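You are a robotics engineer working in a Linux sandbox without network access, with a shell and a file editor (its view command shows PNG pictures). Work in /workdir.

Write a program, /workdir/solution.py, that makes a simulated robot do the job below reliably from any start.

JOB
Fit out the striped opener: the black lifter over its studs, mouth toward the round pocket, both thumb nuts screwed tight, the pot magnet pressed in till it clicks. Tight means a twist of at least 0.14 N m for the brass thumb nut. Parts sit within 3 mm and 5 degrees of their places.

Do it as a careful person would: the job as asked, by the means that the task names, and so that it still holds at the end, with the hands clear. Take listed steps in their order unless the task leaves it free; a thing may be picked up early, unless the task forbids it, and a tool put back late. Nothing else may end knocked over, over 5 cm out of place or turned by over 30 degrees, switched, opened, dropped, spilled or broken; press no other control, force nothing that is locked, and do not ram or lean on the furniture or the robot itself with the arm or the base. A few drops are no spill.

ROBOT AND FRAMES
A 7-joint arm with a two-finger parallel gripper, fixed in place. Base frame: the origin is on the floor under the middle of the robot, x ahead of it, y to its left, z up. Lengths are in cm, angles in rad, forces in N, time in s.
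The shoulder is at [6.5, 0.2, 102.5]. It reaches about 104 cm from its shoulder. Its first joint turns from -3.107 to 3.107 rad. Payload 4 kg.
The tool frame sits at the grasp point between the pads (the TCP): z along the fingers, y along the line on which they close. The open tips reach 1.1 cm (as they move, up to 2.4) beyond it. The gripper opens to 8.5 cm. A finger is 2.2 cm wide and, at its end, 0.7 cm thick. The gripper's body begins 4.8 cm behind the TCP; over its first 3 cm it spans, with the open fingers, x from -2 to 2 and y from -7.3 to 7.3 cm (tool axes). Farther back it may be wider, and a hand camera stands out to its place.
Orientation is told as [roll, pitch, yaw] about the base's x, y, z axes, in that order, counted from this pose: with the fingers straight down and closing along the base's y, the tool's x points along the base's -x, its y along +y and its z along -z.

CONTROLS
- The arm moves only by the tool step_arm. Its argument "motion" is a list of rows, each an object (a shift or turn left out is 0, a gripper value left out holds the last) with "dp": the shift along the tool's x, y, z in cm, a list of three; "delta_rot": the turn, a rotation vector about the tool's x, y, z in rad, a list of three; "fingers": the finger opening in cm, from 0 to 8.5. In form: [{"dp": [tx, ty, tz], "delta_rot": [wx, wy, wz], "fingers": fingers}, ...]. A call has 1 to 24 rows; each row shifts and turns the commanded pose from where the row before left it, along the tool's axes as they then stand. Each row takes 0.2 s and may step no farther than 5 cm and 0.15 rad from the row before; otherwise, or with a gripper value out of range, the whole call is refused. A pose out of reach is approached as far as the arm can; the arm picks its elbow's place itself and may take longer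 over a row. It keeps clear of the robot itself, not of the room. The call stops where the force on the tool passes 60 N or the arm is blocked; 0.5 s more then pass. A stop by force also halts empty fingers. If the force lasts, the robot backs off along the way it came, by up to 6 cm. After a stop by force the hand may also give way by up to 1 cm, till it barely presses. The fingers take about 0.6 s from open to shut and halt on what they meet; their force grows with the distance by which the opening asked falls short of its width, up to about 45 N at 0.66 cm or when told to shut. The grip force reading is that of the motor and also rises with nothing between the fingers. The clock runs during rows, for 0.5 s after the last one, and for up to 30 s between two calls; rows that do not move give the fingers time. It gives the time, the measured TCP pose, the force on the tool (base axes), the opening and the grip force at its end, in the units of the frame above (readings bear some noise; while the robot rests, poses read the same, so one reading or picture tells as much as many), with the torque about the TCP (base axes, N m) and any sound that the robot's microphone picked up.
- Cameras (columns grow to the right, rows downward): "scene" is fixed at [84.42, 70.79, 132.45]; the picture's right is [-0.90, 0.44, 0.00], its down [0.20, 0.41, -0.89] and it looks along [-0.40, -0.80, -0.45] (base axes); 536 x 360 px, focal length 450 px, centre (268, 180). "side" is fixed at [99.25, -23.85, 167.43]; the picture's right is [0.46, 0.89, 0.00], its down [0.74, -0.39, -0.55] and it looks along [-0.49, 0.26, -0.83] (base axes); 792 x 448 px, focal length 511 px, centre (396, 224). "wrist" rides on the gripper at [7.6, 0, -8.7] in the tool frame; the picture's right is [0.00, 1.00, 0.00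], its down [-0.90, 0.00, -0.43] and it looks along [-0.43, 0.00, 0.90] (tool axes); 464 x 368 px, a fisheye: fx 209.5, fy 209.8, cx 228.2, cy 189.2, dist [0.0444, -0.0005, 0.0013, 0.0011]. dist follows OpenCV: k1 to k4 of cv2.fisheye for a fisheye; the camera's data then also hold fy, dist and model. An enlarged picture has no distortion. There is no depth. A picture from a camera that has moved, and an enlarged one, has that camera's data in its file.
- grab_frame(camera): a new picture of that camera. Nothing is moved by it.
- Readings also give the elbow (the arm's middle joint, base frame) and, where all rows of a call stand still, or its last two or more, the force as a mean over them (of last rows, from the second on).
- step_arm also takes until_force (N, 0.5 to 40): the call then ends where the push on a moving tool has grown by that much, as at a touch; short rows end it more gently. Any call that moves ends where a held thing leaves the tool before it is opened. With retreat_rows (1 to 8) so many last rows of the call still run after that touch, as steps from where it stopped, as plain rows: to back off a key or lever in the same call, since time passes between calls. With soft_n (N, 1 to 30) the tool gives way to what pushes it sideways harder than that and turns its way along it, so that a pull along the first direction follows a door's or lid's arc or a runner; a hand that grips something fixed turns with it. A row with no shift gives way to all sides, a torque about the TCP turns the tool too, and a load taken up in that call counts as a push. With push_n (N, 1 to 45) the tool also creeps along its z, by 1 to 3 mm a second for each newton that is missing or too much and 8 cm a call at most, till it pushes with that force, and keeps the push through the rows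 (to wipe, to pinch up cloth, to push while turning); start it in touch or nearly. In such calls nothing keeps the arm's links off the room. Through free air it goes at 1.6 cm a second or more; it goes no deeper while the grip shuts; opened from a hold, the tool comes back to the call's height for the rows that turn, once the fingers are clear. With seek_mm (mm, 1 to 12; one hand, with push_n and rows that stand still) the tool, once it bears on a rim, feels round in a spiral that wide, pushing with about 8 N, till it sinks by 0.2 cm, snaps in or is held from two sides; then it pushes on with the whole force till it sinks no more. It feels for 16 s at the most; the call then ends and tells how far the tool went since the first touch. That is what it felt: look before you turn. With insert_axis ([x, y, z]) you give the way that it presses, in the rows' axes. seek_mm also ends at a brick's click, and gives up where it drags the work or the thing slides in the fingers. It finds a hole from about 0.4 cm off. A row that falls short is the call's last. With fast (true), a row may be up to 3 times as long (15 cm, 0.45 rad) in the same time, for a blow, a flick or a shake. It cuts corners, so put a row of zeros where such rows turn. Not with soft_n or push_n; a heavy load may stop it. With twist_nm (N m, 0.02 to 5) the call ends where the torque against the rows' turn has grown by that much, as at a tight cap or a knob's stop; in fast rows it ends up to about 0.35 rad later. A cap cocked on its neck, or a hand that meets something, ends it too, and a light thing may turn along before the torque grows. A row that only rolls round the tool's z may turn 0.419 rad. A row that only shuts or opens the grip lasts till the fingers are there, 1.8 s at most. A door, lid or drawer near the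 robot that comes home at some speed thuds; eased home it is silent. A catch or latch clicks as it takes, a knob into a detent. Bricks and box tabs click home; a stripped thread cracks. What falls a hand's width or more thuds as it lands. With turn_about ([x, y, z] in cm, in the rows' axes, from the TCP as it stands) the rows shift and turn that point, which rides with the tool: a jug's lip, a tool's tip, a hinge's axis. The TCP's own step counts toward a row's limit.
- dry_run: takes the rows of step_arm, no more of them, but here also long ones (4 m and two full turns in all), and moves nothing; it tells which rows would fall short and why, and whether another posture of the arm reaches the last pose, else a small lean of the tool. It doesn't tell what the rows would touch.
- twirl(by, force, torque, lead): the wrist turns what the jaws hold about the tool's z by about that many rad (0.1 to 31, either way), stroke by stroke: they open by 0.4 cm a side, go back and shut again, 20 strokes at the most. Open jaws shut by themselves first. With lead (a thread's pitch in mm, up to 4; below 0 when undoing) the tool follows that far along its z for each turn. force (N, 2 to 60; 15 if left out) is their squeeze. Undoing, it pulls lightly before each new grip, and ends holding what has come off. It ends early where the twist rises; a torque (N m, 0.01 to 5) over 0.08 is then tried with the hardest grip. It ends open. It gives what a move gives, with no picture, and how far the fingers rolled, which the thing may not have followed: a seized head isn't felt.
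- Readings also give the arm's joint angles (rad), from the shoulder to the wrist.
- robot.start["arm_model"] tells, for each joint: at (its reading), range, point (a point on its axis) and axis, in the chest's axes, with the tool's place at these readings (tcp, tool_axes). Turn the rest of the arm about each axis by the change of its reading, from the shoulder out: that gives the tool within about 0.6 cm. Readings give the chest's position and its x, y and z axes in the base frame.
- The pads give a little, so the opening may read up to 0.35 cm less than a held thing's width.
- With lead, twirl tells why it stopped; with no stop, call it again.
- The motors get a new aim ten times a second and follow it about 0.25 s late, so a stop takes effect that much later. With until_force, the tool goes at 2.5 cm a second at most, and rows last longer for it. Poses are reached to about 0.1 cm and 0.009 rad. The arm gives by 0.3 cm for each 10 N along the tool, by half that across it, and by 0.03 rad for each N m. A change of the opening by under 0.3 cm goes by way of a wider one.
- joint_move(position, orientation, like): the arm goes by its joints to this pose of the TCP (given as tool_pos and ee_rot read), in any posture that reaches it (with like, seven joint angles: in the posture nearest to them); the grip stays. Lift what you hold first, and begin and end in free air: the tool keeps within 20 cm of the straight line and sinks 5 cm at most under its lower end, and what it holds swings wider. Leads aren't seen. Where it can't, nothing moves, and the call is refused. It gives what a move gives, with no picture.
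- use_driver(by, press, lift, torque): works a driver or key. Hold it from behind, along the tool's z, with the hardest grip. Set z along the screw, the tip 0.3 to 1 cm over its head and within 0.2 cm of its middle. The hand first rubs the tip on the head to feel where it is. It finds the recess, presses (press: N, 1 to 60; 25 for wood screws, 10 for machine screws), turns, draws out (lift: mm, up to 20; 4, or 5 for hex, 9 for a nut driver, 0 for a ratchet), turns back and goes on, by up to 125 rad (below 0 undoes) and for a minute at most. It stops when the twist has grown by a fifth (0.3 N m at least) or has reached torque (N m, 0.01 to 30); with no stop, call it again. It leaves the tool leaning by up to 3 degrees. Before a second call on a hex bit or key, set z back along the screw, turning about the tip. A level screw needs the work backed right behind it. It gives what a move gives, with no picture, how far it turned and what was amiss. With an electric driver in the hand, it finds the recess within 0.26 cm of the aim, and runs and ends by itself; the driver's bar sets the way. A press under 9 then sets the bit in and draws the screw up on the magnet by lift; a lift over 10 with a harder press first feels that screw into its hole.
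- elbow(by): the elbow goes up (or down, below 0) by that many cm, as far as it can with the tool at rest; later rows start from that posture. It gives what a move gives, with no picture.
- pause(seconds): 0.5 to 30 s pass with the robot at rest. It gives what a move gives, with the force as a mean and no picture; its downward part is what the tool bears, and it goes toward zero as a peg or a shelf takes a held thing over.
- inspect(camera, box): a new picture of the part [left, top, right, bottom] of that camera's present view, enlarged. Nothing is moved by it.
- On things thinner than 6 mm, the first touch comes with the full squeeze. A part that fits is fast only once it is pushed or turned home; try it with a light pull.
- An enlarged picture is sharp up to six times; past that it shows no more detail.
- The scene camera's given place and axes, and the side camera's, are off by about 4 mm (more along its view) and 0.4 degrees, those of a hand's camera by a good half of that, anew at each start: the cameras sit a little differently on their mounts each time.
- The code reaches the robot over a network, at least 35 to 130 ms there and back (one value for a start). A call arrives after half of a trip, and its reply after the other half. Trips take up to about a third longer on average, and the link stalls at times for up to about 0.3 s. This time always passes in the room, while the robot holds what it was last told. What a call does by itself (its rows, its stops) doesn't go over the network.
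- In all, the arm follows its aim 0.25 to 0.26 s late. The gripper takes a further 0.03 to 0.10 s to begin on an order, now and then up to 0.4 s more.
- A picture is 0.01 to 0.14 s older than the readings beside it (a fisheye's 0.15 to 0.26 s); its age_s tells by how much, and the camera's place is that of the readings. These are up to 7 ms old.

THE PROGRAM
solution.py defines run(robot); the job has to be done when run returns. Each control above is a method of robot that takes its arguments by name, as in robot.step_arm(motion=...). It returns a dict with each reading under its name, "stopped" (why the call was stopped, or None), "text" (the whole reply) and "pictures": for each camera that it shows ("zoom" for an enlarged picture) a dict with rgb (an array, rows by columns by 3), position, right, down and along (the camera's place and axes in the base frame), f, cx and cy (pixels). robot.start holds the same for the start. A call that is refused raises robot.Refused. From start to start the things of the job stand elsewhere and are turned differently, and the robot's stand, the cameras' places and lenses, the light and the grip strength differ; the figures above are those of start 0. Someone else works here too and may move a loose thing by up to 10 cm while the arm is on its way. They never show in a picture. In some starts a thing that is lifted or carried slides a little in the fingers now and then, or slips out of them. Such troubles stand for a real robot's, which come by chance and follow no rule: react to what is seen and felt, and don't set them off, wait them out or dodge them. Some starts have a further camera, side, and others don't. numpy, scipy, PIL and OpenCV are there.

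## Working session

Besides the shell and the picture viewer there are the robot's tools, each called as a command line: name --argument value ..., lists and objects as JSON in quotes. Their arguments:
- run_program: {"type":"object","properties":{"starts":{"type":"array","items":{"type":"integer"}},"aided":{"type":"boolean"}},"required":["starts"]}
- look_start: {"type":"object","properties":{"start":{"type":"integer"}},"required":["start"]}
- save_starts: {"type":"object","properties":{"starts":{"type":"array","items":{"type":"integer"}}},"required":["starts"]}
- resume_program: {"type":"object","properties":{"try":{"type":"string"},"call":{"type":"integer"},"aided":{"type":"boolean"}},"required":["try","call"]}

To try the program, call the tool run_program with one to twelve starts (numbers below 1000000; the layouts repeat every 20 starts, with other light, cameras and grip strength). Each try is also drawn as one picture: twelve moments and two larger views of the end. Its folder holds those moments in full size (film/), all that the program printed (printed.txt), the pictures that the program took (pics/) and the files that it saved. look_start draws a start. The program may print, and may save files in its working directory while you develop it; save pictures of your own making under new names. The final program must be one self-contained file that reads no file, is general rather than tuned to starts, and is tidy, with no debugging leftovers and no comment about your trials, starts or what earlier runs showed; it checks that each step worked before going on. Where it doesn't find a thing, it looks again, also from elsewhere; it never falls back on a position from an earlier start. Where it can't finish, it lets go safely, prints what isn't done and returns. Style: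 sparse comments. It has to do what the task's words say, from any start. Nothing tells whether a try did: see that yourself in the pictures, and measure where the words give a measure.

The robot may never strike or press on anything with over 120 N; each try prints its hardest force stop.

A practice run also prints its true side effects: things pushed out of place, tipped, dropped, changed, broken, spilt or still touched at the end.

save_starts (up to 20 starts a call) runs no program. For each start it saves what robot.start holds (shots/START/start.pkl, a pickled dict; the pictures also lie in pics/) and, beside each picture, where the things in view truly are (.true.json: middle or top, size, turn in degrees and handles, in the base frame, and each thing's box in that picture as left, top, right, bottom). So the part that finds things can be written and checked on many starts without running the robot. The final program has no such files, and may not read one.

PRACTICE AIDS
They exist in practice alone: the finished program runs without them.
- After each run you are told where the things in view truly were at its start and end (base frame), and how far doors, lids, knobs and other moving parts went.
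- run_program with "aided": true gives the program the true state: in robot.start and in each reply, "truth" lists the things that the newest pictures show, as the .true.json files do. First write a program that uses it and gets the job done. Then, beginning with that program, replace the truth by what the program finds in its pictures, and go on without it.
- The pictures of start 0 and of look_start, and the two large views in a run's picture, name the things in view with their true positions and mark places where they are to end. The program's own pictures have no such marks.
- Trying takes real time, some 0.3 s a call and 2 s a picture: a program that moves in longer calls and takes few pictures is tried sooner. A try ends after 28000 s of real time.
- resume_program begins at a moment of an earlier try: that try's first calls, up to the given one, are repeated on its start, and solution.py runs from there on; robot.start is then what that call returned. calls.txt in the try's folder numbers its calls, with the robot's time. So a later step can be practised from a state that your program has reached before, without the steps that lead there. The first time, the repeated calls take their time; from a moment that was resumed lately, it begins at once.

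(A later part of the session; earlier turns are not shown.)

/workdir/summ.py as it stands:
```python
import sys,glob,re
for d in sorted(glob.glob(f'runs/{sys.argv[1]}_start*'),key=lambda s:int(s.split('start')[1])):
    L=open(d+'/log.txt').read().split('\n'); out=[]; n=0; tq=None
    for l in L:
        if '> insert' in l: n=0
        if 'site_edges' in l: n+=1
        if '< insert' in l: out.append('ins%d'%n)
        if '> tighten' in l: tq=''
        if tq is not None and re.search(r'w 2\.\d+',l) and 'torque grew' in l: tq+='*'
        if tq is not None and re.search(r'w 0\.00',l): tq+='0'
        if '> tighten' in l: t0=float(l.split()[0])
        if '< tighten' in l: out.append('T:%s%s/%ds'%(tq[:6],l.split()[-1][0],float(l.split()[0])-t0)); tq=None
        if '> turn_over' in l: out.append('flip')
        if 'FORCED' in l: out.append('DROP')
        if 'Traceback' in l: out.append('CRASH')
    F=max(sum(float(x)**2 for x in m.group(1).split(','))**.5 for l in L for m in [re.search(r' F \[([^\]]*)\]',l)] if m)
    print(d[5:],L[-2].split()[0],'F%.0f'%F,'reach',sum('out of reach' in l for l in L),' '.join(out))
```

run_program --starts '[1010,1012,1013,1014,1015,1016,1017,1018,1019,1021,1022]' --aided true

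```text
start 1010: the program ran to its end; ended at 745 s after 293 calls; force stops 0; side effects: none; picture: runs/027_start1010/film.png
truly, at the start (base frame, cm): black lifter middle [57.2, -14.5, 84.1], turned 118.0 degrees; brass thumb nut middle [37.8, 9.9, 83.8], turned -152.0 degrees; brass thumb nut middle [57.2, 37.1, 83.8], turned 99.0 degrees; pot magnet middle [48.3, 26.4, 83.6], turned 120.0 degrees; striped opener middle [49.5, 8.5, 85.9], turned -90.0 degrees; sander switch middle [76.8, 13.7, 94.3], slid to 0.0 (shut 0.0, open 1.4); straight bit middle [70.8, 24.3, 83.4], turned -6.0 degrees; battery pack middle [77.5, 1.1, 93.5], turned -90.0 degrees; orbital sander middle [77.5, 5.7, 90.3], turned -90.0 degrees; sander pad middle [77.5, 9.5, 83.7], turned to -0.0 degrees (shut 0.0, open 360.0); router switch middle [82.0, 25.0, 88.7], turned to -0.0 degrees (shut 0.0, open 30.0); charger plug middle [92.3, 3.3, 112.8], turned -50.0 degrees; usb plug middle [93.3, 1.9, 115.1], turned -50.0 degrees
truly, at the end (base frame, cm): black lifter middle [49.4, 4.0, 87.2], turned -90.0 degrees; brass thumb nut middle [44.6, 4.9, 87.3], turned 176.0 degrees; brass thumb nut middle [54.4, 4.9, 87.3], turned 47.0 degrees; pot magnet middle [49.5, -2.1, 85.9], turned 30.0 degrees; striped opener middle [49.5, 8.4, 85.8], turned -90.0 degrees; battery pack middle [77.5, 1.1, 93.5], turned -90.0 degrees; hand brush middle [73.2, -13.0, 86.9], turned -90.0 degrees; orbital sander middle [77.5, 5.7, 90.3], turned -90.0 degrees; sander switch middle [76.8, 13.7, 94.3], slid to 0.0 (shut 0.0, open 1.4); sander pad middle [77.5, 9.5, 83.7], turned to -0.0 degrees (shut 0.0, open 360.0); home key middle [82.2, -12.9, 87.1], slid to -0.0 (shut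 0.0, open 0.3); straight bit middle [70.8, 24.3, 83.4], turned -6.0 degrees; bit change key middle [82.2, -18.1, 87.1], slid to -0.0 (shut 0.0, open 0.3); jog down key middle [86.0, -18.9, 87.1], slid to -0.0 (shut 0.0, open 0.3); router switch middle [82.0, 25.0, 88.7], turned to -0.0 degrees (shut 0.0, open 30.0); usb lead middle [92.9, 2.3, 95.9]
truly, parts that move: sander switch slides from 0 (shut) to 14 (open) mm: 0 at the start, 0 to 0 on the way, 0 at the end; sander pad turns from 0 (shut) to 360 (open) degrees: -0 at the start, -0 to -0 on the way, -0 at the end; router switch turns from 0 (shut) to 30 (open) degrees: -0 at the start, -0 to -0 on the way, -0 at the end; battery latch turns from 0 (shut) to 60 (open) degrees: 0 at the start, 0 to 0 on the way, 0 at the end; home key slides from 0 (shut) to 3 (open) mm: -0 at the start, -0 to -0 on the way, -0 at the end; bit change key slides from 0 (shut) to 3 (open) mm: -0 at the start, -0 to -0 on the way, -0 at the end; jog down key slides from 0 (shut) to 3 (open) mm: -0 at the start, -0 to -0 on the way, -0 at the end; bit height handwheel turns from 0 (shut) to 360 (open) degrees: -0 at the start, -0 to -0 on the way, -0 at the end
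The opener is fitted out.

start 1012: the program ran to its end; ended at 755 s after 313 calls; force stops 0; side effects: none; picture: runs/027_start1012/film.png
truly, at the start (base frame, cm): black lifter middle [45.8, -8.6, 84.1], turned 142.0 degrees; brass thumb nut middle [52.5, 33.6, 83.8], turned 159.0 degrees; brass thumb nut middle [42.4, 10.8, 83.8], turned -172.0 degrees; pot magnet middle [54.5, 43.9, 83.6], turned -51.0 degrees; striped opener middle [54.5, 13.5, 85.9], turned -90.0 degrees
truly, at the end (base frame, cm): black lifter middle [54.5, 9.0, 87.2], turned -90.0 degrees; brass thumb nut middle [59.4, 10.0, 87.3], turned 112.0 degrees; brass thumb nut middle [49.6, 9.9, 87.3], turned 167.0 degrees; pot magnet middle [54.6, 3.0, 85.9], turned -100.0 degrees; striped opener middle [54.5, 13.5, 85.8], turned -90.0 degrees; battery pack middle [82.5, 6.1, 93.5], turned -90.0 degrees; hand brush middle [78.2, -8.0, 86.9], turned -90.0 degrees; orbital sander middle [82.5, 10.7, 90.3], turned -90.0 degrees; sander switch middle [81.8, 18.7, 94.3], slid to 0.0 (shut 0.0, open 1.4); sander pad middle [82.5, 14.5, 83.7], turned to -0.0 degrees (shut 0.0, open 360.0); straight bit middle [75.8, 29.3, 83.4], turned -6.0 degrees
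truly, parts that move: sander switch slides from 0 (shut) to 14 (open) mm: 0 at the start, 0 to 0 on the way, 0 at the end; battery latch turns from 0 (shut) to 60 (open) degrees: 0 at the start, 0 to 0 on the way, 0 at the end; sander pad turns from 0 (shut) to 360 (open) degrees: -0 at the start, -0 to -0 on the way, -0 at the end; router switch turns from 0 (shut) to 30 (open) degrees: -0 at the start, -0 to -0 on the way, -0 at the end; home key slides from 0 (shut) to 3 (open) mm: -0 at the start, -0 to -0 on the way, -0 at the end; bit change key slides from 0 (shut) to 3 (open) mm: -0 at the start, -0 to -0 on the way, -0 at the end; jog left key slides from 0 (shut) to 3 (open) mm: -0 at the start, -0 to -0 on the way, -0 at the end; bit height handwheel turns from 0 (shut) to 360 (open) degrees: -0 at the start, -0 to -0 on the way, -0 at the end
Could not yet press the magnet in: it slipped out.
The opener is fitted out.

start 1013: the program ran to its end; ended at 708 s after 263 calls; force stops 0; side effects: none; picture: runs/027_start1013/film.png
truly, at the start (base frame, cm): black lifter middle [50.5, -27.2, 84.1], turned -134.0 degrees; brass thumb nut middle [43.7, 19.3, 83.8], turned 12.0 degrees; brass thumb nut middle [60.3, 25.0, 83.8], turned 6.0 degrees; pot magnet middle [44.0, 28.0, 83.6], turned 39.0 degrees
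truly, at the end (base frame, cm): black lifter middle [49.4, -6.0, 87.2], turned -90.0 degrees; brass thumb nut middle [54.4, -5.0, 87.3], turned -43.0 degrees; brass thumb nut middle [44.6, -5.0, 87.3], turned -46.0 degrees; pot magnet middle [49.5, -12.0, 85.9], turned -4.0 degrees; striped opener middle [49.5, -1.5, 85.8], turned -90.0 degrees; battery pack middle [77.5, -8.9, 93.5], turned -90.0 degrees; battery latch middle [77.5, -12.7, 92.1], turned to 0.0 degrees (shut 0.0, open 60.0); hand brush middle [73.2, -23.0, 86.9], turned -90.0 degrees; orbital sander middle [77.5, -4.3, 90.3], turned -90.0 degrees; sander switch middle [76.8, 3.7, 94.3], slid to 0.0 (shut 0.0, open 1.4); sander pad middle [77.5, -0.5, 83.7], turned to -0.0 degrees (shut 0.0, open 360.0); home key middle [82.2, -22.9, 87.1], slid to -0.0 (shut 0.0, open 0.3); straight bit middle [70.8, 14.3, 83.4], turned -6.0 degrees; bit change key middle [82.2, -28.1, 87.1], slid to -0.0 (shut 0.0, open 0.3); jog forward key middle [86.0, -25.5, 87.1], slid to -0.0 (shut 0.0, open 0.3); jog down key middle [86.0, -28.9, 87.1], slid to -0.0 (shut 0.0, open 0.3)
truly, parts that move: sander switch slides from 0 (shut) to 14 (open) mm: 0 at the start, 0 to 0 on the way, 0 at the end; battery latch turns from 0 (shut) to 60 (open) degrees: 0 at the start, 0 to 0 on the way, 0 at the end; sander pad turns from 0 (shut) to 360 (open) degrees: -0 at the start, -0 to -0 on the way, -0 at the end; router switch turns from 0 (shut) to 30 (open) degrees: -0 at the start, -0 to -0 on the way, -0 at the end; home key slides from 0 (shut) to 3 (open) mm: -0 at the start, -0 to -0 on the way, -0 at the end; bit change key slides from 0 (shut) to 3 (open) mm: -0 at the start, -0 to -0 on the way, -0 at the end; jog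 forward key slides from 0 (shut) to 3 (open) mm: -0 at the start, -0 to -0 on the way, -0 at the end; bit height handwheel turns from 0 (shut) to 360 (open) degrees: -0 at the start, -0 to -0 on the way, -0 at the end
The opener is fitted out.

start 1014: the program ran to its end; ended at 722 s after 282 calls; force stops 0; side effects: none; picture: runs/027_start1014/film.png
truly, at the start (base frame, cm): black lifter middle [58.6, -10.1, 84.1], turned 20.0 degrees; brass thumb nut middle [49.4, 6.5, 83.8], turned 52.0 degrees; brass thumb nut middle [64.8, 34.9, 83.8], turned 133.0 degrees; pot magnet middle [58.5, 34.9, 83.6], turned 88.0 degrees
truly, at the end (base frame, cm): black lifter middle [59.5, 9.0, 87.2], turned -90.0 degrees; brass thumb nut middle [54.6, 9.9, 87.3], turned 24.0 degrees; brass thumb nut middle [64.4, 10.0, 87.3], turned 87.0 degrees; pot magnet middle [59.6, 3.0, 85.9], turned 60.0 degrees; striped opener middle [59.5, 13.5, 85.8], turned -90.0 degrees; battery pack middle [87.5, 6.1, 93.5], turned -90.0 degrees; battery latch middle [87.5, 2.3, 92.1], turned to 0.0 degrees (shut 0.0, open 60.0); hand brush middle [83.2, -8.0, 86.9], turned -90.0 degrees; orbital sander middle [87.5, 10.7, 90.3], turned -90.0 degrees; sander switch middle [86.8, 18.7, 94.3], slid to 0.0 (shut 0.0, open 1.4); sander pad middle [87.5, 14.5, 83.7], turned to -0.0 degrees (shut 0.0, open 360.0); home key middle [92.2, -7.9, 87.1], slid to -0.0 (shut 0.0, open 0.3); straight bit middle [80.8, 29.3, 83.4], turned -6.0 degrees; bit change key middle [92.2, -13.1, 87.1], slid to -0.0 (shut 0.0, open 0.3); jog forward key middle [96.0, -10.5, 87.1], slid to -0.0 (shut 0.0, open 0.3); jog down key middle [96.0, -13.9, 87.1], slid to -0.0 (shut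 0.0, open 0.3)
truly, parts that move: sander switch slides from 0 (shut) to 14 (open) mm: 0 at the start, 0 to 0 on the way, 0 at the end; battery latch turns from 0 (shut) to 60 (open) degrees: 0 at the start, 0 to 0 on the way, 0 at the end; sander pad turns from 0 (shut) to 360 (open) degrees: -0 at the start, -0 to -0 on the way, -0 at the end; router switch turns from 0 (shut) to 30 (open) degrees: -0 at the start, -0 to -0 on the way, -0 at the end; home key slides from 0 (shut) to 3 (open) mm: -0 at the start, -0 to -0 on the way, -0 at the end; bit change key slides from 0 (shut) to 3 (open) mm: -0 at the start, -0 to -0 on the way, -0 at the end; jog forward key slides from 0 (shut) to 3 (open) mm: -0 at the start, -0 to -0 on the way, -0 at the end; bit height handwheel turns from 0 (shut) to 360 (open) degrees: -0 at the start, -0 to -0 on the way, -0 at the end
The opener is fitted out.

start 1015: the program ran to its end; ended at 836 s after 316 calls; force stops 0; side effects: none; picture: runs/027_start1015/film.png
truly, at the start (base frame, cm): black lifter middle [50.1, -17.7, 84.1], turned 105.0 degrees; brass thumb nut middle [46.1, 28.3, 83.8], turned -100.0 degrees; brass thumb nut middle [42.7, 23.8, 83.8], turned -76.0 degrees; pot magnet middle [37.6, 20.6, 83.6], turned 48.0 degrees; bit height handwheel middle [37.5, 44.0, 74.9], turned to -0.0 degrees (shut 0.0, open 360.0)
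truly, at the end (base frame, cm): black lifter middle [49.4, -1.0, 87.2], turned -90.0 degrees; brass thumb nut middle [54.4, 0.0, 87.3], turned -161.0 degrees; brass thumb nut middle [44.6, 0.0, 87.3], turned -127.0 degrees; pot magnet middle [49.4, -7.0, 85.9], turned 9.0 degrees; striped opener middle [49.5, 3.5, 85.8], turned -90.0 degrees; battery pack middle [77.5, -3.9, 93.5], turned -90.0 degrees; battery latch middle [77.5, -7.7, 92.1], turned to 0.0 degrees (shut 0.0, open 60.0); hand brush middle [73.2, -18.0, 86.9], turned -90.0 degrees; orbital sander middle [77.5, 0.7, 90.3], turned -90.0 degrees; sander pad middle [77.5, 4.5, 83.7], turned to -0.0 degrees (shut 0.0, open 360.0); straight bit middle [70.8, 19.3, 83.4], turned -6.0 degrees
truly, parts that move: bit height handwheel turns from 0 (shut) to 360 (open) degrees: -0 at the start, -0 to -0 on the way, -0 at the end; battery latch turns from 0 (shut) to 60 (open) degrees: 0 at the start, 0 to 0 on the way, 0 at the end; sander pad turns from 0 (shut) to 360 (open) degrees: -0 at the start, -0 to -0 on the way, -0 at the end; router switch turns from 0 (shut) to 30 (open) degrees: -0 at the start, -0 to -0 on the way, -0 at the end; sander switch slides from 0 (shut) to 14 (open) mm: 0 at the start, 0 to 0 on the way, 0 at the end; home key slides from 0 (shut) to 3 (open) mm: -0 at the start, -0 to -0 on the way, -0 at the end
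Could not yet put the lifter over the studs: it has moved.
The opener is fitted out.

start 1016: the program ran to its end; ended at 758 s after 292 calls; force stops 0; side effects: none; picture: runs/027_start1016/film.png
truly, at the start (base frame, cm): black lifter middle [57.6, -19.4, 84.1], turned -113.0 degrees; brass thumb nut middle [60.4, 30.2, 83.8], turned -151.0 degrees; brass thumb nut middle [56.2, 37.9, 83.8], turned -105.0 degrees; pot magnet middle [52.0, 22.1, 83.6], turned 75.0 degrees; striped opener middle [49.5, 3.5, 85.9], turned -90.0 degrees; sander switch middle [76.8, 8.7, 94.3], slid to 0.0 (shut 0.0, open 1.4); straight bit middle [70.8, 19.3, 83.4], turned -6.0 degrees; battery pack middle [77.5, -3.9, 93.5], turned -90.0 degrees; orbital sander middle [77.5, 0.7, 90.3], turned -90.0 degrees; battery latch middle [77.5, -7.7, 92.1], turned to 0.0 degrees (shut 0.0, open 60.0); sander pad middle [77.5, 4.5, 83.7], turned to -0.0 degrees (shut 0.0, open 360.0); router switch middle [82.0, 20.0, 88.7], turned to -0.0 degrees (shut 0.0, open 30.0)
truly, at the end (base frame, cm): black lifter middle [49.4, -1.0, 87.2], turned -90.0 degrees; brass thumb nut middle [54.4, 0.0, 87.3], turned 158.0 degrees; brass thumb nut middle [44.6, 0.0, 87.3], turned -159.0 degrees; pot magnet middle [49.4, -7.0, 85.9], turned -20.0 degrees; striped opener middle [49.5, 3.5, 85.8], turned -90.0 degrees; battery pack middle [77.5, -3.9, 93.5], turned -90.0 degrees; battery latch middle [77.5, -7.7, 92.1], turned to 0.0 degrees (shut 0.0, open 60.0); hand brush middle [73.2, -18.0, 86.9], turned -90.0 degrees; orbital sander middle [77.5, 0.7, 90.3], turned -90.0 degrees; sander switch middle [76.8, 8.7, 94.3], slid to 0.0 (shut 0.0, open 1.4); sander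 pad middle [77.5, 4.5, 83.7], turned to -0.0 degrees (shut 0.0, open 360.0); home key middle [82.2, -17.9, 87.1], slid to -0.0 (shut 0.0, open 0.3); straight bit middle [70.8, 19.3, 83.4], turned -6.0 degrees; bit change key middle [82.2, -23.1, 87.1], slid to -0.0 (shut 0.0, open 0.3); jog forward key middle [86.0, -20.5, 87.1], slid to -0.0 (shut 0.0, open 0.3); jog down key middle [86.0, -23.9, 87.1], slid to -0.0 (shut 0.0, open 0.3)
truly, parts that move: sander switch slides from 0 (shut) to 14 (open) mm: 0 at the start, 0 to 0 on the way, 0 at the end; battery latch turns from 0 (shut) to 60 (open) degrees: 0 at the start, 0 to 0 on the way, 0 at the end; sander pad turns from 0 (shut) to 360 (open) degrees: -0 at the start, -0 to -0 on the way, -0 at the end; router switch turns from 0 (shut) to 30 (open) degrees: -0 at the start, -0 to -0 on the way, -0 at the end; home key slides from 0 (shut) to 3 (open) mm: -0 at the start, -0 to -0 on the way, -0 at the end; bit change key slides from 0 (shut) to 3 (open) mm: -0 at the start, -0 to -0 on the way, -0 at the end; jog forward key slides from 0 (shut) to 3 (open) mm: -0 at the start, -0 to -0 on the way, -0 at the end; bit height handwheel turns from 0 (shut) to 360 (open) degrees: -0 at the start, -0 to -0 on the way, -0 at the end
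The opener is fitted out.

start 1017: the program ran to its end; ended at 1319 s after 603 calls; force stops 0; side effects: none; picture: runs/027_start1017/film.png
truly, at the start (base frame, cm): black lifter middle [60.9, -16.4, 84.1], turned -99.0 degrees; brass thumb nut middle [56.3, 32.5, 83.8], turned 104.0 degrees; brass thumb nut middle [55.4, 39.4, 83.8], turned 30.0 degrees; pot magnet middle [49.2, 7.3, 83.6], turned 6.0 degrees; striped opener middle [59.5, 8.5, 85.9], turned -90.0 degrees
truly, at the end (base frame, cm): black lifter middle [59.4, 4.0, 87.2], turned -90.0 degrees; brass thumb nut middle [54.6, 5.0, 87.3], turned 53.0 degrees; brass thumb nut middle [64.4, 4.9, 87.3], turned -33.0 degrees; pot magnet middle [12.6, -12.6, 5.8], turned 19.0 degrees; hand brush middle [83.2, -13.0, 86.9], turned -90.0 degrees; bit change key middle [92.2, -18.1, 87.1], slid to -0.0 (shut 0.0, open 0.3); battery latch middle [87.5, -2.7, 92.1], turned to 0.0 degrees (shut 0.0, open 60.0); home key middle [92.2, -12.9, 87.1], slid to -0.0 (shut 0.0, open 0.3); battery pack middle [87.5, 1.1, 93.5], turned -90.0 degrees; jog down key middle [96.0, -18.9, 87.1], slid to -0.0 (shut 0.0, open 0.3); jog forward key middle [96.0, -15.5, 87.1], slid to -0.0 (shut 0.0, open 0.3); striped opener middle [59.5, 8.5, 85.8], turned -90.0 degrees; jog right key middle [99.2, -18.9, 87.1], slid to -0.0 (shut 0.0, open 0.3); jog left key middle [99.2, -12.1, 87.1], slid to -0.0 (shut 0.0, open 0.3); orbital sander middle [87.5, 5.7, 90.3], turned -90.0 degrees; jog back key middle [102.4, -15.5, 87.1], slid to -0.0 (shut 0.0, open 0.3)
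truly, parts that move: sander switch slides from 0 (shut) to 14 (open) mm: 0 at the start, 0 to 0 on the way, 0 at the end; battery latch turns from 0 (shut) to 60 (open) degrees: 0 at the start, 0 to 0 on the way, 0 at the end; sander pad turns from 0 (shut) to 360 (open) degrees: -0 at the start, -0 to -0 on the way, -0 at the end; router switch turns from 0 (shut) to 30 (open) degrees: -0 at the start, -0 to -0 on the way, -0 at the end; home key slides from 0 (shut) to 3 (open) mm: -0 at the start, -0 to -0 on the way, -0 at the end; bit change key slides from 0 (shut) to 3 (open) mm: -0 at the start, -0 to -0 on the way, -0 at the end; jog forward key slides from 0 (shut) to 3 (open) mm: -0 at the start, -0 to -0 on the way, -0 at the end; bit height handwheel turns from 0 (shut) to 360 (open) degrees: -0 at the start, -0 to -0 on the way, -0 at the end
Could not yet put the lifter over the studs: it has moved.
Could not yet screw the first thumb nut tight: it slipped out.
Could not yet press the magnet in: it slipped out.
Could not yet press the magnet in: the grip missed.
Could not yet press the magnet in: the grip missed.
Could not yet press the magnet in: it has moved.
Could not yet press the magnet in: the grip missed.
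Could not yet press the magnet in: it has moved.
Could not yet press the magnet in: the grip missed.
Could not yet press the magnet in: the grip missed.
Could not yet press the magnet in: the grip missed.
Could not yet press the magnet in: the grip missed.
Could not yet press the magnet in: it has moved.
Could not yet press the magnet in: the grip missed.
Could not yet press the magnet in: the grip missed.
Could not yet press the magnet in: the grip missed.
Could not yet press the magnet in: it has moved.
Not done: press the magnet in.

start 1018: the program ran to its end; ended at 728 s after 277 calls; force stops 0; side effects: none; picture: runs/027_start1018/film.png
truly, at the start (base frame, cm): black lifter middle [56.2, -13.8, 84.1], turned -91.0 degrees; brass thumb nut middle [68.1, 27.0, 83.8], turned 9.0 degrees; brass thumb nut middle [63.3, 29.2, 83.8], turned -90.0 degrees; pot magnet middle [51.5, 29.0, 83.6], turned 169.0 degrees; striped opener middle [59.5, 8.5, 85.9], turned -90.0 degrees
truly, at the end (base frame, cm): black lifter middle [59.4, 4.0, 87.2], turned -90.0 degrees; brass thumb nut middle [64.4, 4.9, 87.3], turned -94.0 degrees; brass thumb nut middle [54.6, 5.0, 87.3], turned -128.0 degrees; pot magnet middle [59.4, -2.0, 85.9], turned 136.0 degrees; striped opener middle [59.5, 8.5, 85.8], turned -90.0 degrees; battery pack middle [87.5, 1.1, 93.5], turned -90.0 degrees; battery latch middle [87.5, -2.7, 92.1], turned to 0.0 degrees (shut 0.0, open 60.0); hand brush middle [83.2, -13.0, 86.9], turned -90.0 degrees; orbital sander middle [87.5, 5.7, 90.3], turned -90.0 degrees; sander pad middle [87.5, 9.5, 83.7], turned to -0.0 degrees (shut 0.0, open 360.0); straight bit middle [80.8, 24.3, 83.4], turned -6.0 degrees
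truly, parts that move: battery latch turns from 0 (shut) to 60 (open) degrees: 0 at the start, 0 to 0 on the way, 0 at the end; sander pad turns from 0 (shut) to 360 (open) degrees: -0 at the start, -0 to -0 on the way, -0 at the end; home key slides from 0 (shut) to 3 (open) mm: -0 at the start, -0 to -0 on the way, -0 at the end; bit change key slides from 0 (shut) to 3 (open) mm: -0 at the start, -0 to -0 on the way, -0 at the end; jog forward key slides from 0 (shut) to 3 (open) mm: -0 at the start, -0 to -0 on the way, -0 at the end; jog down key slides from 0 (shut) to 3 (open) mm: -0 at the start, -0 to -0 on the way, -0 at the end; jog left key slides from 0 (shut) to 3 (open) mm: -0 at the start, -0 to -0 on the way, -0 at the end; bit height handwheel turns from 0 (shut) to 360 (open) degrees: -0 at the start, -0 to -0 on the way, -0 at the end
The opener is fitted out.

start 1019: the program ran to its end; ended at 902 s after 358 calls; force stops 0; side effects: none; picture: runs/027_start1019/film.png
truly, at the start (base frame, cm): black lifter middle [61.9, -20.3, 84.1], turned 130.0 degrees; brass thumb nut middle [57.3, 30.3, 83.8], turned -177.0 degrees; brass thumb nut middle [49.2, 3.5, 83.8], turned 172.0 degrees; pot magnet middle [63.8, 23.9, 83.6], turned -162.0 degrees
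truly, at the end (base frame, cm): black lifter middle [59.4, -1.0, 87.2], turned -90.0 degrees; brass thumb nut middle [54.6, 0.0, 87.3], turned 113.0 degrees; brass thumb nut middle [64.4, 0.0, 87.3], turned 147.0 degrees; pot magnet middle [59.4, -7.0, 85.9], turned 171.0 degrees; striped opener middle [59.5, 3.5, 85.8], turned -90.0 degrees; battery pack middle [87.5, -3.9, 93.5], turned -90.0 degrees; battery latch middle [87.5, -7.7, 92.1], turned to 0.0 degrees (shut 0.0, open 60.0); hand brush middle [83.2, -18.0, 86.9], turned -90.0 degrees; orbital sander middle [87.5, 0.7, 90.3], turned -90.0 degrees; sander switch middle [86.8, 8.7, 94.3], slid to 0.0 (shut 0.0, open 1.4); sander pad middle [87.5, 4.5, 83.7], turned to -0.0 degrees (shut 0.0, open 360.0); home key middle [92.2, -17.9, 87.1], slid to -0.0 (shut 0.0, open 0.3); straight bit middle [80.8, 19.3, 83.4], turned -6.0 degrees; bit change key middle [92.2, -23.1, 87.1], slid to -0.0 (shut 0.0, open 0.3); jog forward key middle [96.0, -20.5, 87.1], slid to -0.0 (shut 0.0, open 0.3); jog down key middle [96.0, -23.9, 87.1], slid to -0.0 (shut 0.0, open 0.3)
truly, parts that move: sander switch slides from 0 (shut) to 14 (open) mm: 0 at the start, 0 to 0 on the way, 0 at the end; battery latch turns from 0 (shut) to 60 (open) degrees: 0 at the start, 0 to 0 on the way, 0 at the end; sander pad turns from 0 (shut) to 360 (open) degrees: -0 at the start, -0 to -0 on the way, -0 at the end; home key slides from 0 (shut) to 3 (open) mm: -0 at the start, -0 to -0 on the way, -0 at the end; bit change key slides from 0 (shut) to 3 (open) mm: -0 at the start, -0 to -0 on the way, -0 at the end; jog forward key slides from 0 (shut) to 3 (open) mm: -0 at the start, -0 to -0 on the way, -0 at the end; jog down key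 slides from 0 (shut) to 3 (open) mm: -0 at the start, -0 to -0 on the way, -0 at the end; jog left key slides from 0 (shut) to 3 (open) mm: -0 at the start, -0 to -0 on the way, -0 at the end
Could not yet screw the first thumb nut tight: it slipped out.
Could not yet screw the second thumb nut tight: it slipped out.
The opener is fitted out.

start 1021: the program ran to its end; ended at 929 s after 385 calls; force stops 0; side effects: none; picture: runs/027_start1021/film.png
truly, at the start (base frame, cm): black lifter middle [47.4, -23.1, 84.1], turned 174.0 degrees; brass thumb nut middle [48.9, 26.5, 83.8], turned 176.0 degrees; brass thumb nut middle [37.6, 12.9, 83.8], turned 139.0 degrees; pot magnet middle [53.8, 26.7, 83.6], turned -112.0 degrees; striped opener middle [49.5, 3.5, 85.9], turned -90.0 degrees; hand brush middle [73.2, -18.0, 86.9], turned -90.0 degrees; battery latch middle [77.5, -7.7, 92.1], turned to 0.0 degrees (shut 0.0, open 60.0); battery pack middle [77.5, -3.9, 93.5], turned -90.0 degrees; orbital sander middle [77.5, 0.7, 90.3], turned -90.0 degrees; sander switch middle [76.8, 8.7, 94.3], slid to 0.0 (shut 0.0, open 1.4)
truly, at the end (base frame, cm): black lifter middle [49.4, -1.0, 87.2], turned -90.0 degrees; brass thumb nut middle [54.4, 0.0, 87.3], turned 119.0 degrees; brass thumb nut middle [44.6, 0.0, 87.3], turned 94.0 degrees; pot magnet middle [49.4, -7.0, 85.9], turned -152.0 degrees; striped opener middle [49.5, 3.5, 85.8], turned -90.0 degrees; battery pack middle [77.5, -3.9, 93.5], turned -90.0 degrees; hand brush middle [73.2, -18.0, 86.9], turned -90.0 degrees; orbital sander middle [77.5, 0.7, 90.3], turned -90.0 degrees; sander switch middle [76.8, 8.7, 94.3], slid to 0.0 (shut 0.0, open 1.4); sander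 pad middle [77.5, 4.5, 83.7], turned to -0.0 degrees (shut 0.0, open 360.0); straight bit middle [70.8, 19.3, 83.4], turned -6.0 degrees
truly, parts that move: battery latch turns from 0 (shut) to 60 (open) degrees: 0 at the start, 0 to 0 on the way, 0 at the end; sander switch slides from 0 (shut) to 14 (open) mm: 0 at the start, 0 to 0 on the way, 0 at the end; sander pad turns from 0 (shut) to 360 (open) degrees: -0 at the start, -0 to -0 on the way, -0 at the end; router switch turns from 0 (shut) to 30 (open) degrees: -0 at the start, -0 to -0 on the way, -0 at the end; home key slides from 0 (shut) to 3 (open) mm: -0 at the start, -0 to -0 on the way, -0 at the end; bit change key slides from 0 (shut) to 3 (open) mm: -0 at the start, -0 to -0 on the way, -0 at the end; jog forward key slides from 0 (shut) to 3 (open) mm: -0 at the start, -0 to -0 on the way, -0 at the end; jog down key slides from 0 (shut) to 3 (open) mm: -0 at the start, -0 to -0 on the way, -0 at the end
Could not yet put the lifter over the studs: it has moved.
The opener is fitted out.

start 1022: the program ran to its end; ended at 766 s after 281 calls; force stops 0; side effects: none; picture: runs/027_start1022/film.png
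truly, at the start (base frame, cm): black lifter middle [45.9, -15.1, 84.1], turned -28.0 degrees; brass thumb nut middle [36.2, 33.1, 83.8], turned -95.0 degrees; brass thumb nut middle [40.6, 32.3, 83.8], turned 152.0 degrees; pot magnet middle [48.7, 33.7, 83.6], turned -159.0 degrees; striped opener middle [44.5, 13.5, 85.9], turned -90.0 degrees
truly, at the end (base frame, cm): black lifter middle [44.4, 9.0, 87.2], turned -90.0 degrees; brass thumb nut middle [49.4, 9.9, 87.3], turned -172.0 degrees; brass thumb nut middle [39.6, 10.0, 87.3], turned 62.0 degrees; pot magnet middle [44.4, 3.0, 85.9], turned 174.0 degrees; striped opener middle [44.5, 13.5, 85.8], turned -90.0 degrees; battery pack middle [72.5, 6.1, 93.5], turned -90.0 degrees; battery latch middle [72.5, 2.3, 92.1], turned to 0.0 degrees (shut 0.0, open 60.0); hand brush middle [68.2, -8.0, 86.9], turned -90.0 degrees; orbital sander middle [72.5, 10.7, 90.3], turned -90.0 degrees; sander switch middle [71.8, 18.7, 94.3], slid to 0.0 (shut 0.0, open 1.4); sander pad middle [72.5, 14.5, 83.7], turned to -0.0 degrees (shut 0.0, open 360.0); home key middle [77.2, -7.9, 87.1], slid to -0.0 (shut 0.0, open 0.3); straight bit middle [65.8, 29.3, 83.4], turned -6.0 degrees; bit change key middle [77.2, -13.1, 87.1], slid to -0.0 (shut 0.0, open 0.3); jog forward key middle [81.0, -10.5, 87.1], slid to -0.0 (shut 0.0, open 0.3); jog down key middle [81.0, -13.9, 87.1], slid to -0.0 (shut 0.0, open 0.3)
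truly, parts that move: battery latch turns from 0 (shut) to 60 (open) degrees: 0 at the start, 0 to 0 on the way, 0 at the end; sander switch slides from 0 (shut) to 14 (open) mm: 0 at the start, 0 to 0 on the way, 0 at the end; sander pad turns from 0 (shut) to 360 (open) degrees: -0 at the start, -0 to -0 on the way, -0 at the end; home key slides from 0 (shut) to 3 (open) mm: -0 at the start, -0 to -0 on the way, -0 at the end; bit change key slides from 0 (shut) to 3 (open) mm: -0 at the start, -0 to -0 on the way, -0 at the end; router switch turns from 0 (shut) to 30 (open) degrees: -0 at the start, -0 to -0 on the way, -0 at the end; jog forward key slides from 0 (shut) to 3 (open) mm: -0 at the start, -0 to -0 on the way, -0 at the end; bit height handwheel turns from 0 (shut) to 360 (open) degrees: -0 at the start, -0 to -0 on the way, -0 at the end
The opener is fitted out.
```

```bash
cd /workdir && ls && cat ex.sh && python3 summ.py 027
```

```text
body.py
body_collect.py
build.sh
bundle.py
cal.pkl
cal12.pkl
cal2.pkl
cases.txt
dev.py
dev_drop.py
dev_topple.py
ex.sh
ld.py
lg.sh
lib0.py
lib1.py
main.py
main_017.py
main_026.py
mont.py
p1_vision.py
p1b_parts.py
p2_arm.py
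p3_job.py
pics
runs
shots
show.py
solution.py
start0
summ.py
t1.py
t10.py
t11.py
t12.py
t13.py
t14.py
t15.py
t16.py
t17.py
t18.py
t19.py
t2.py
t20.py
t21.py
t22.py
t23.py
t24.py
t25.py
t26.py
t27.py
t28.py
t29.py
t3.py
t30.py
t31.py
t32.py
t33.py
t34.py
t4.py
t5.py
t6.py
t7.py
t8.py
t9.py
vis.py
vis0.py
x_flip.py
x_twist.py
#!/bin/sh
# ex.sh RUN PATTERN N(th) LINES : log without motion lines from the Nth match on
awk -v p="$2" -v k="$3" '$0~p{n++} n>=k' runs/$1/log.txt | grep -v "^ *[0-9.]* *\. " | sed 's/ mb nut\[[^]]*\] y-*[0-9]* t0//g; s/ magnet\[[^]]*\] y-*[0-9]* t0//' | head -$4 | cut -c1-${5:-170}
027_start1010 744.6 F4 reach 0 ins1 ins1 T:**T/32s ins2 T:**T/31s ins1
027_start1012 755.4 F5 reach 0 ins1 ins1 T:**T/37s ins1 T:**T/29s ins1
027_start1013 708.2 F5 reach 0 ins1 ins1 T:**T/37s ins1 T:**T/28s ins1
027_start1014 722.3 F4 reach 0 ins1 ins1 T:**T/30s ins1 T:**T/29s ins2
027_start1015 836.2 F5 reach 0 ins1 ins1 T:**T/74s ins1 T:**T/33s ins1
027_start1016 758.2 F4 reach 0 ins1 ins1 T:**T/31s ins1 T:**T/29s ins1
027_start1017 1319.2 F5 reach 0 ins1 ins1 T:**T/30s ins1 T:**T/31s flip flip flip flip flip flip flip flip flip flip flip flip flip flip
027_start1018 728.5 F5 reach 0 ins1 ins1 T:**T/29s ins1 T:**T/32s ins1
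027_start1019 901.6 F4 reach 0 ins1 ins1 T:**T/56s flip flip ins1 T:**T/35s ins1
027_start1021 929.4 F7 reach 0 ins2 ins1 T:**T/78s ins1 T:**T/131s ins1
027_start1022 766.3 F4 reach 0 ins1 ins1 T:**T/54s ins1 T:**T/57s ins1
```

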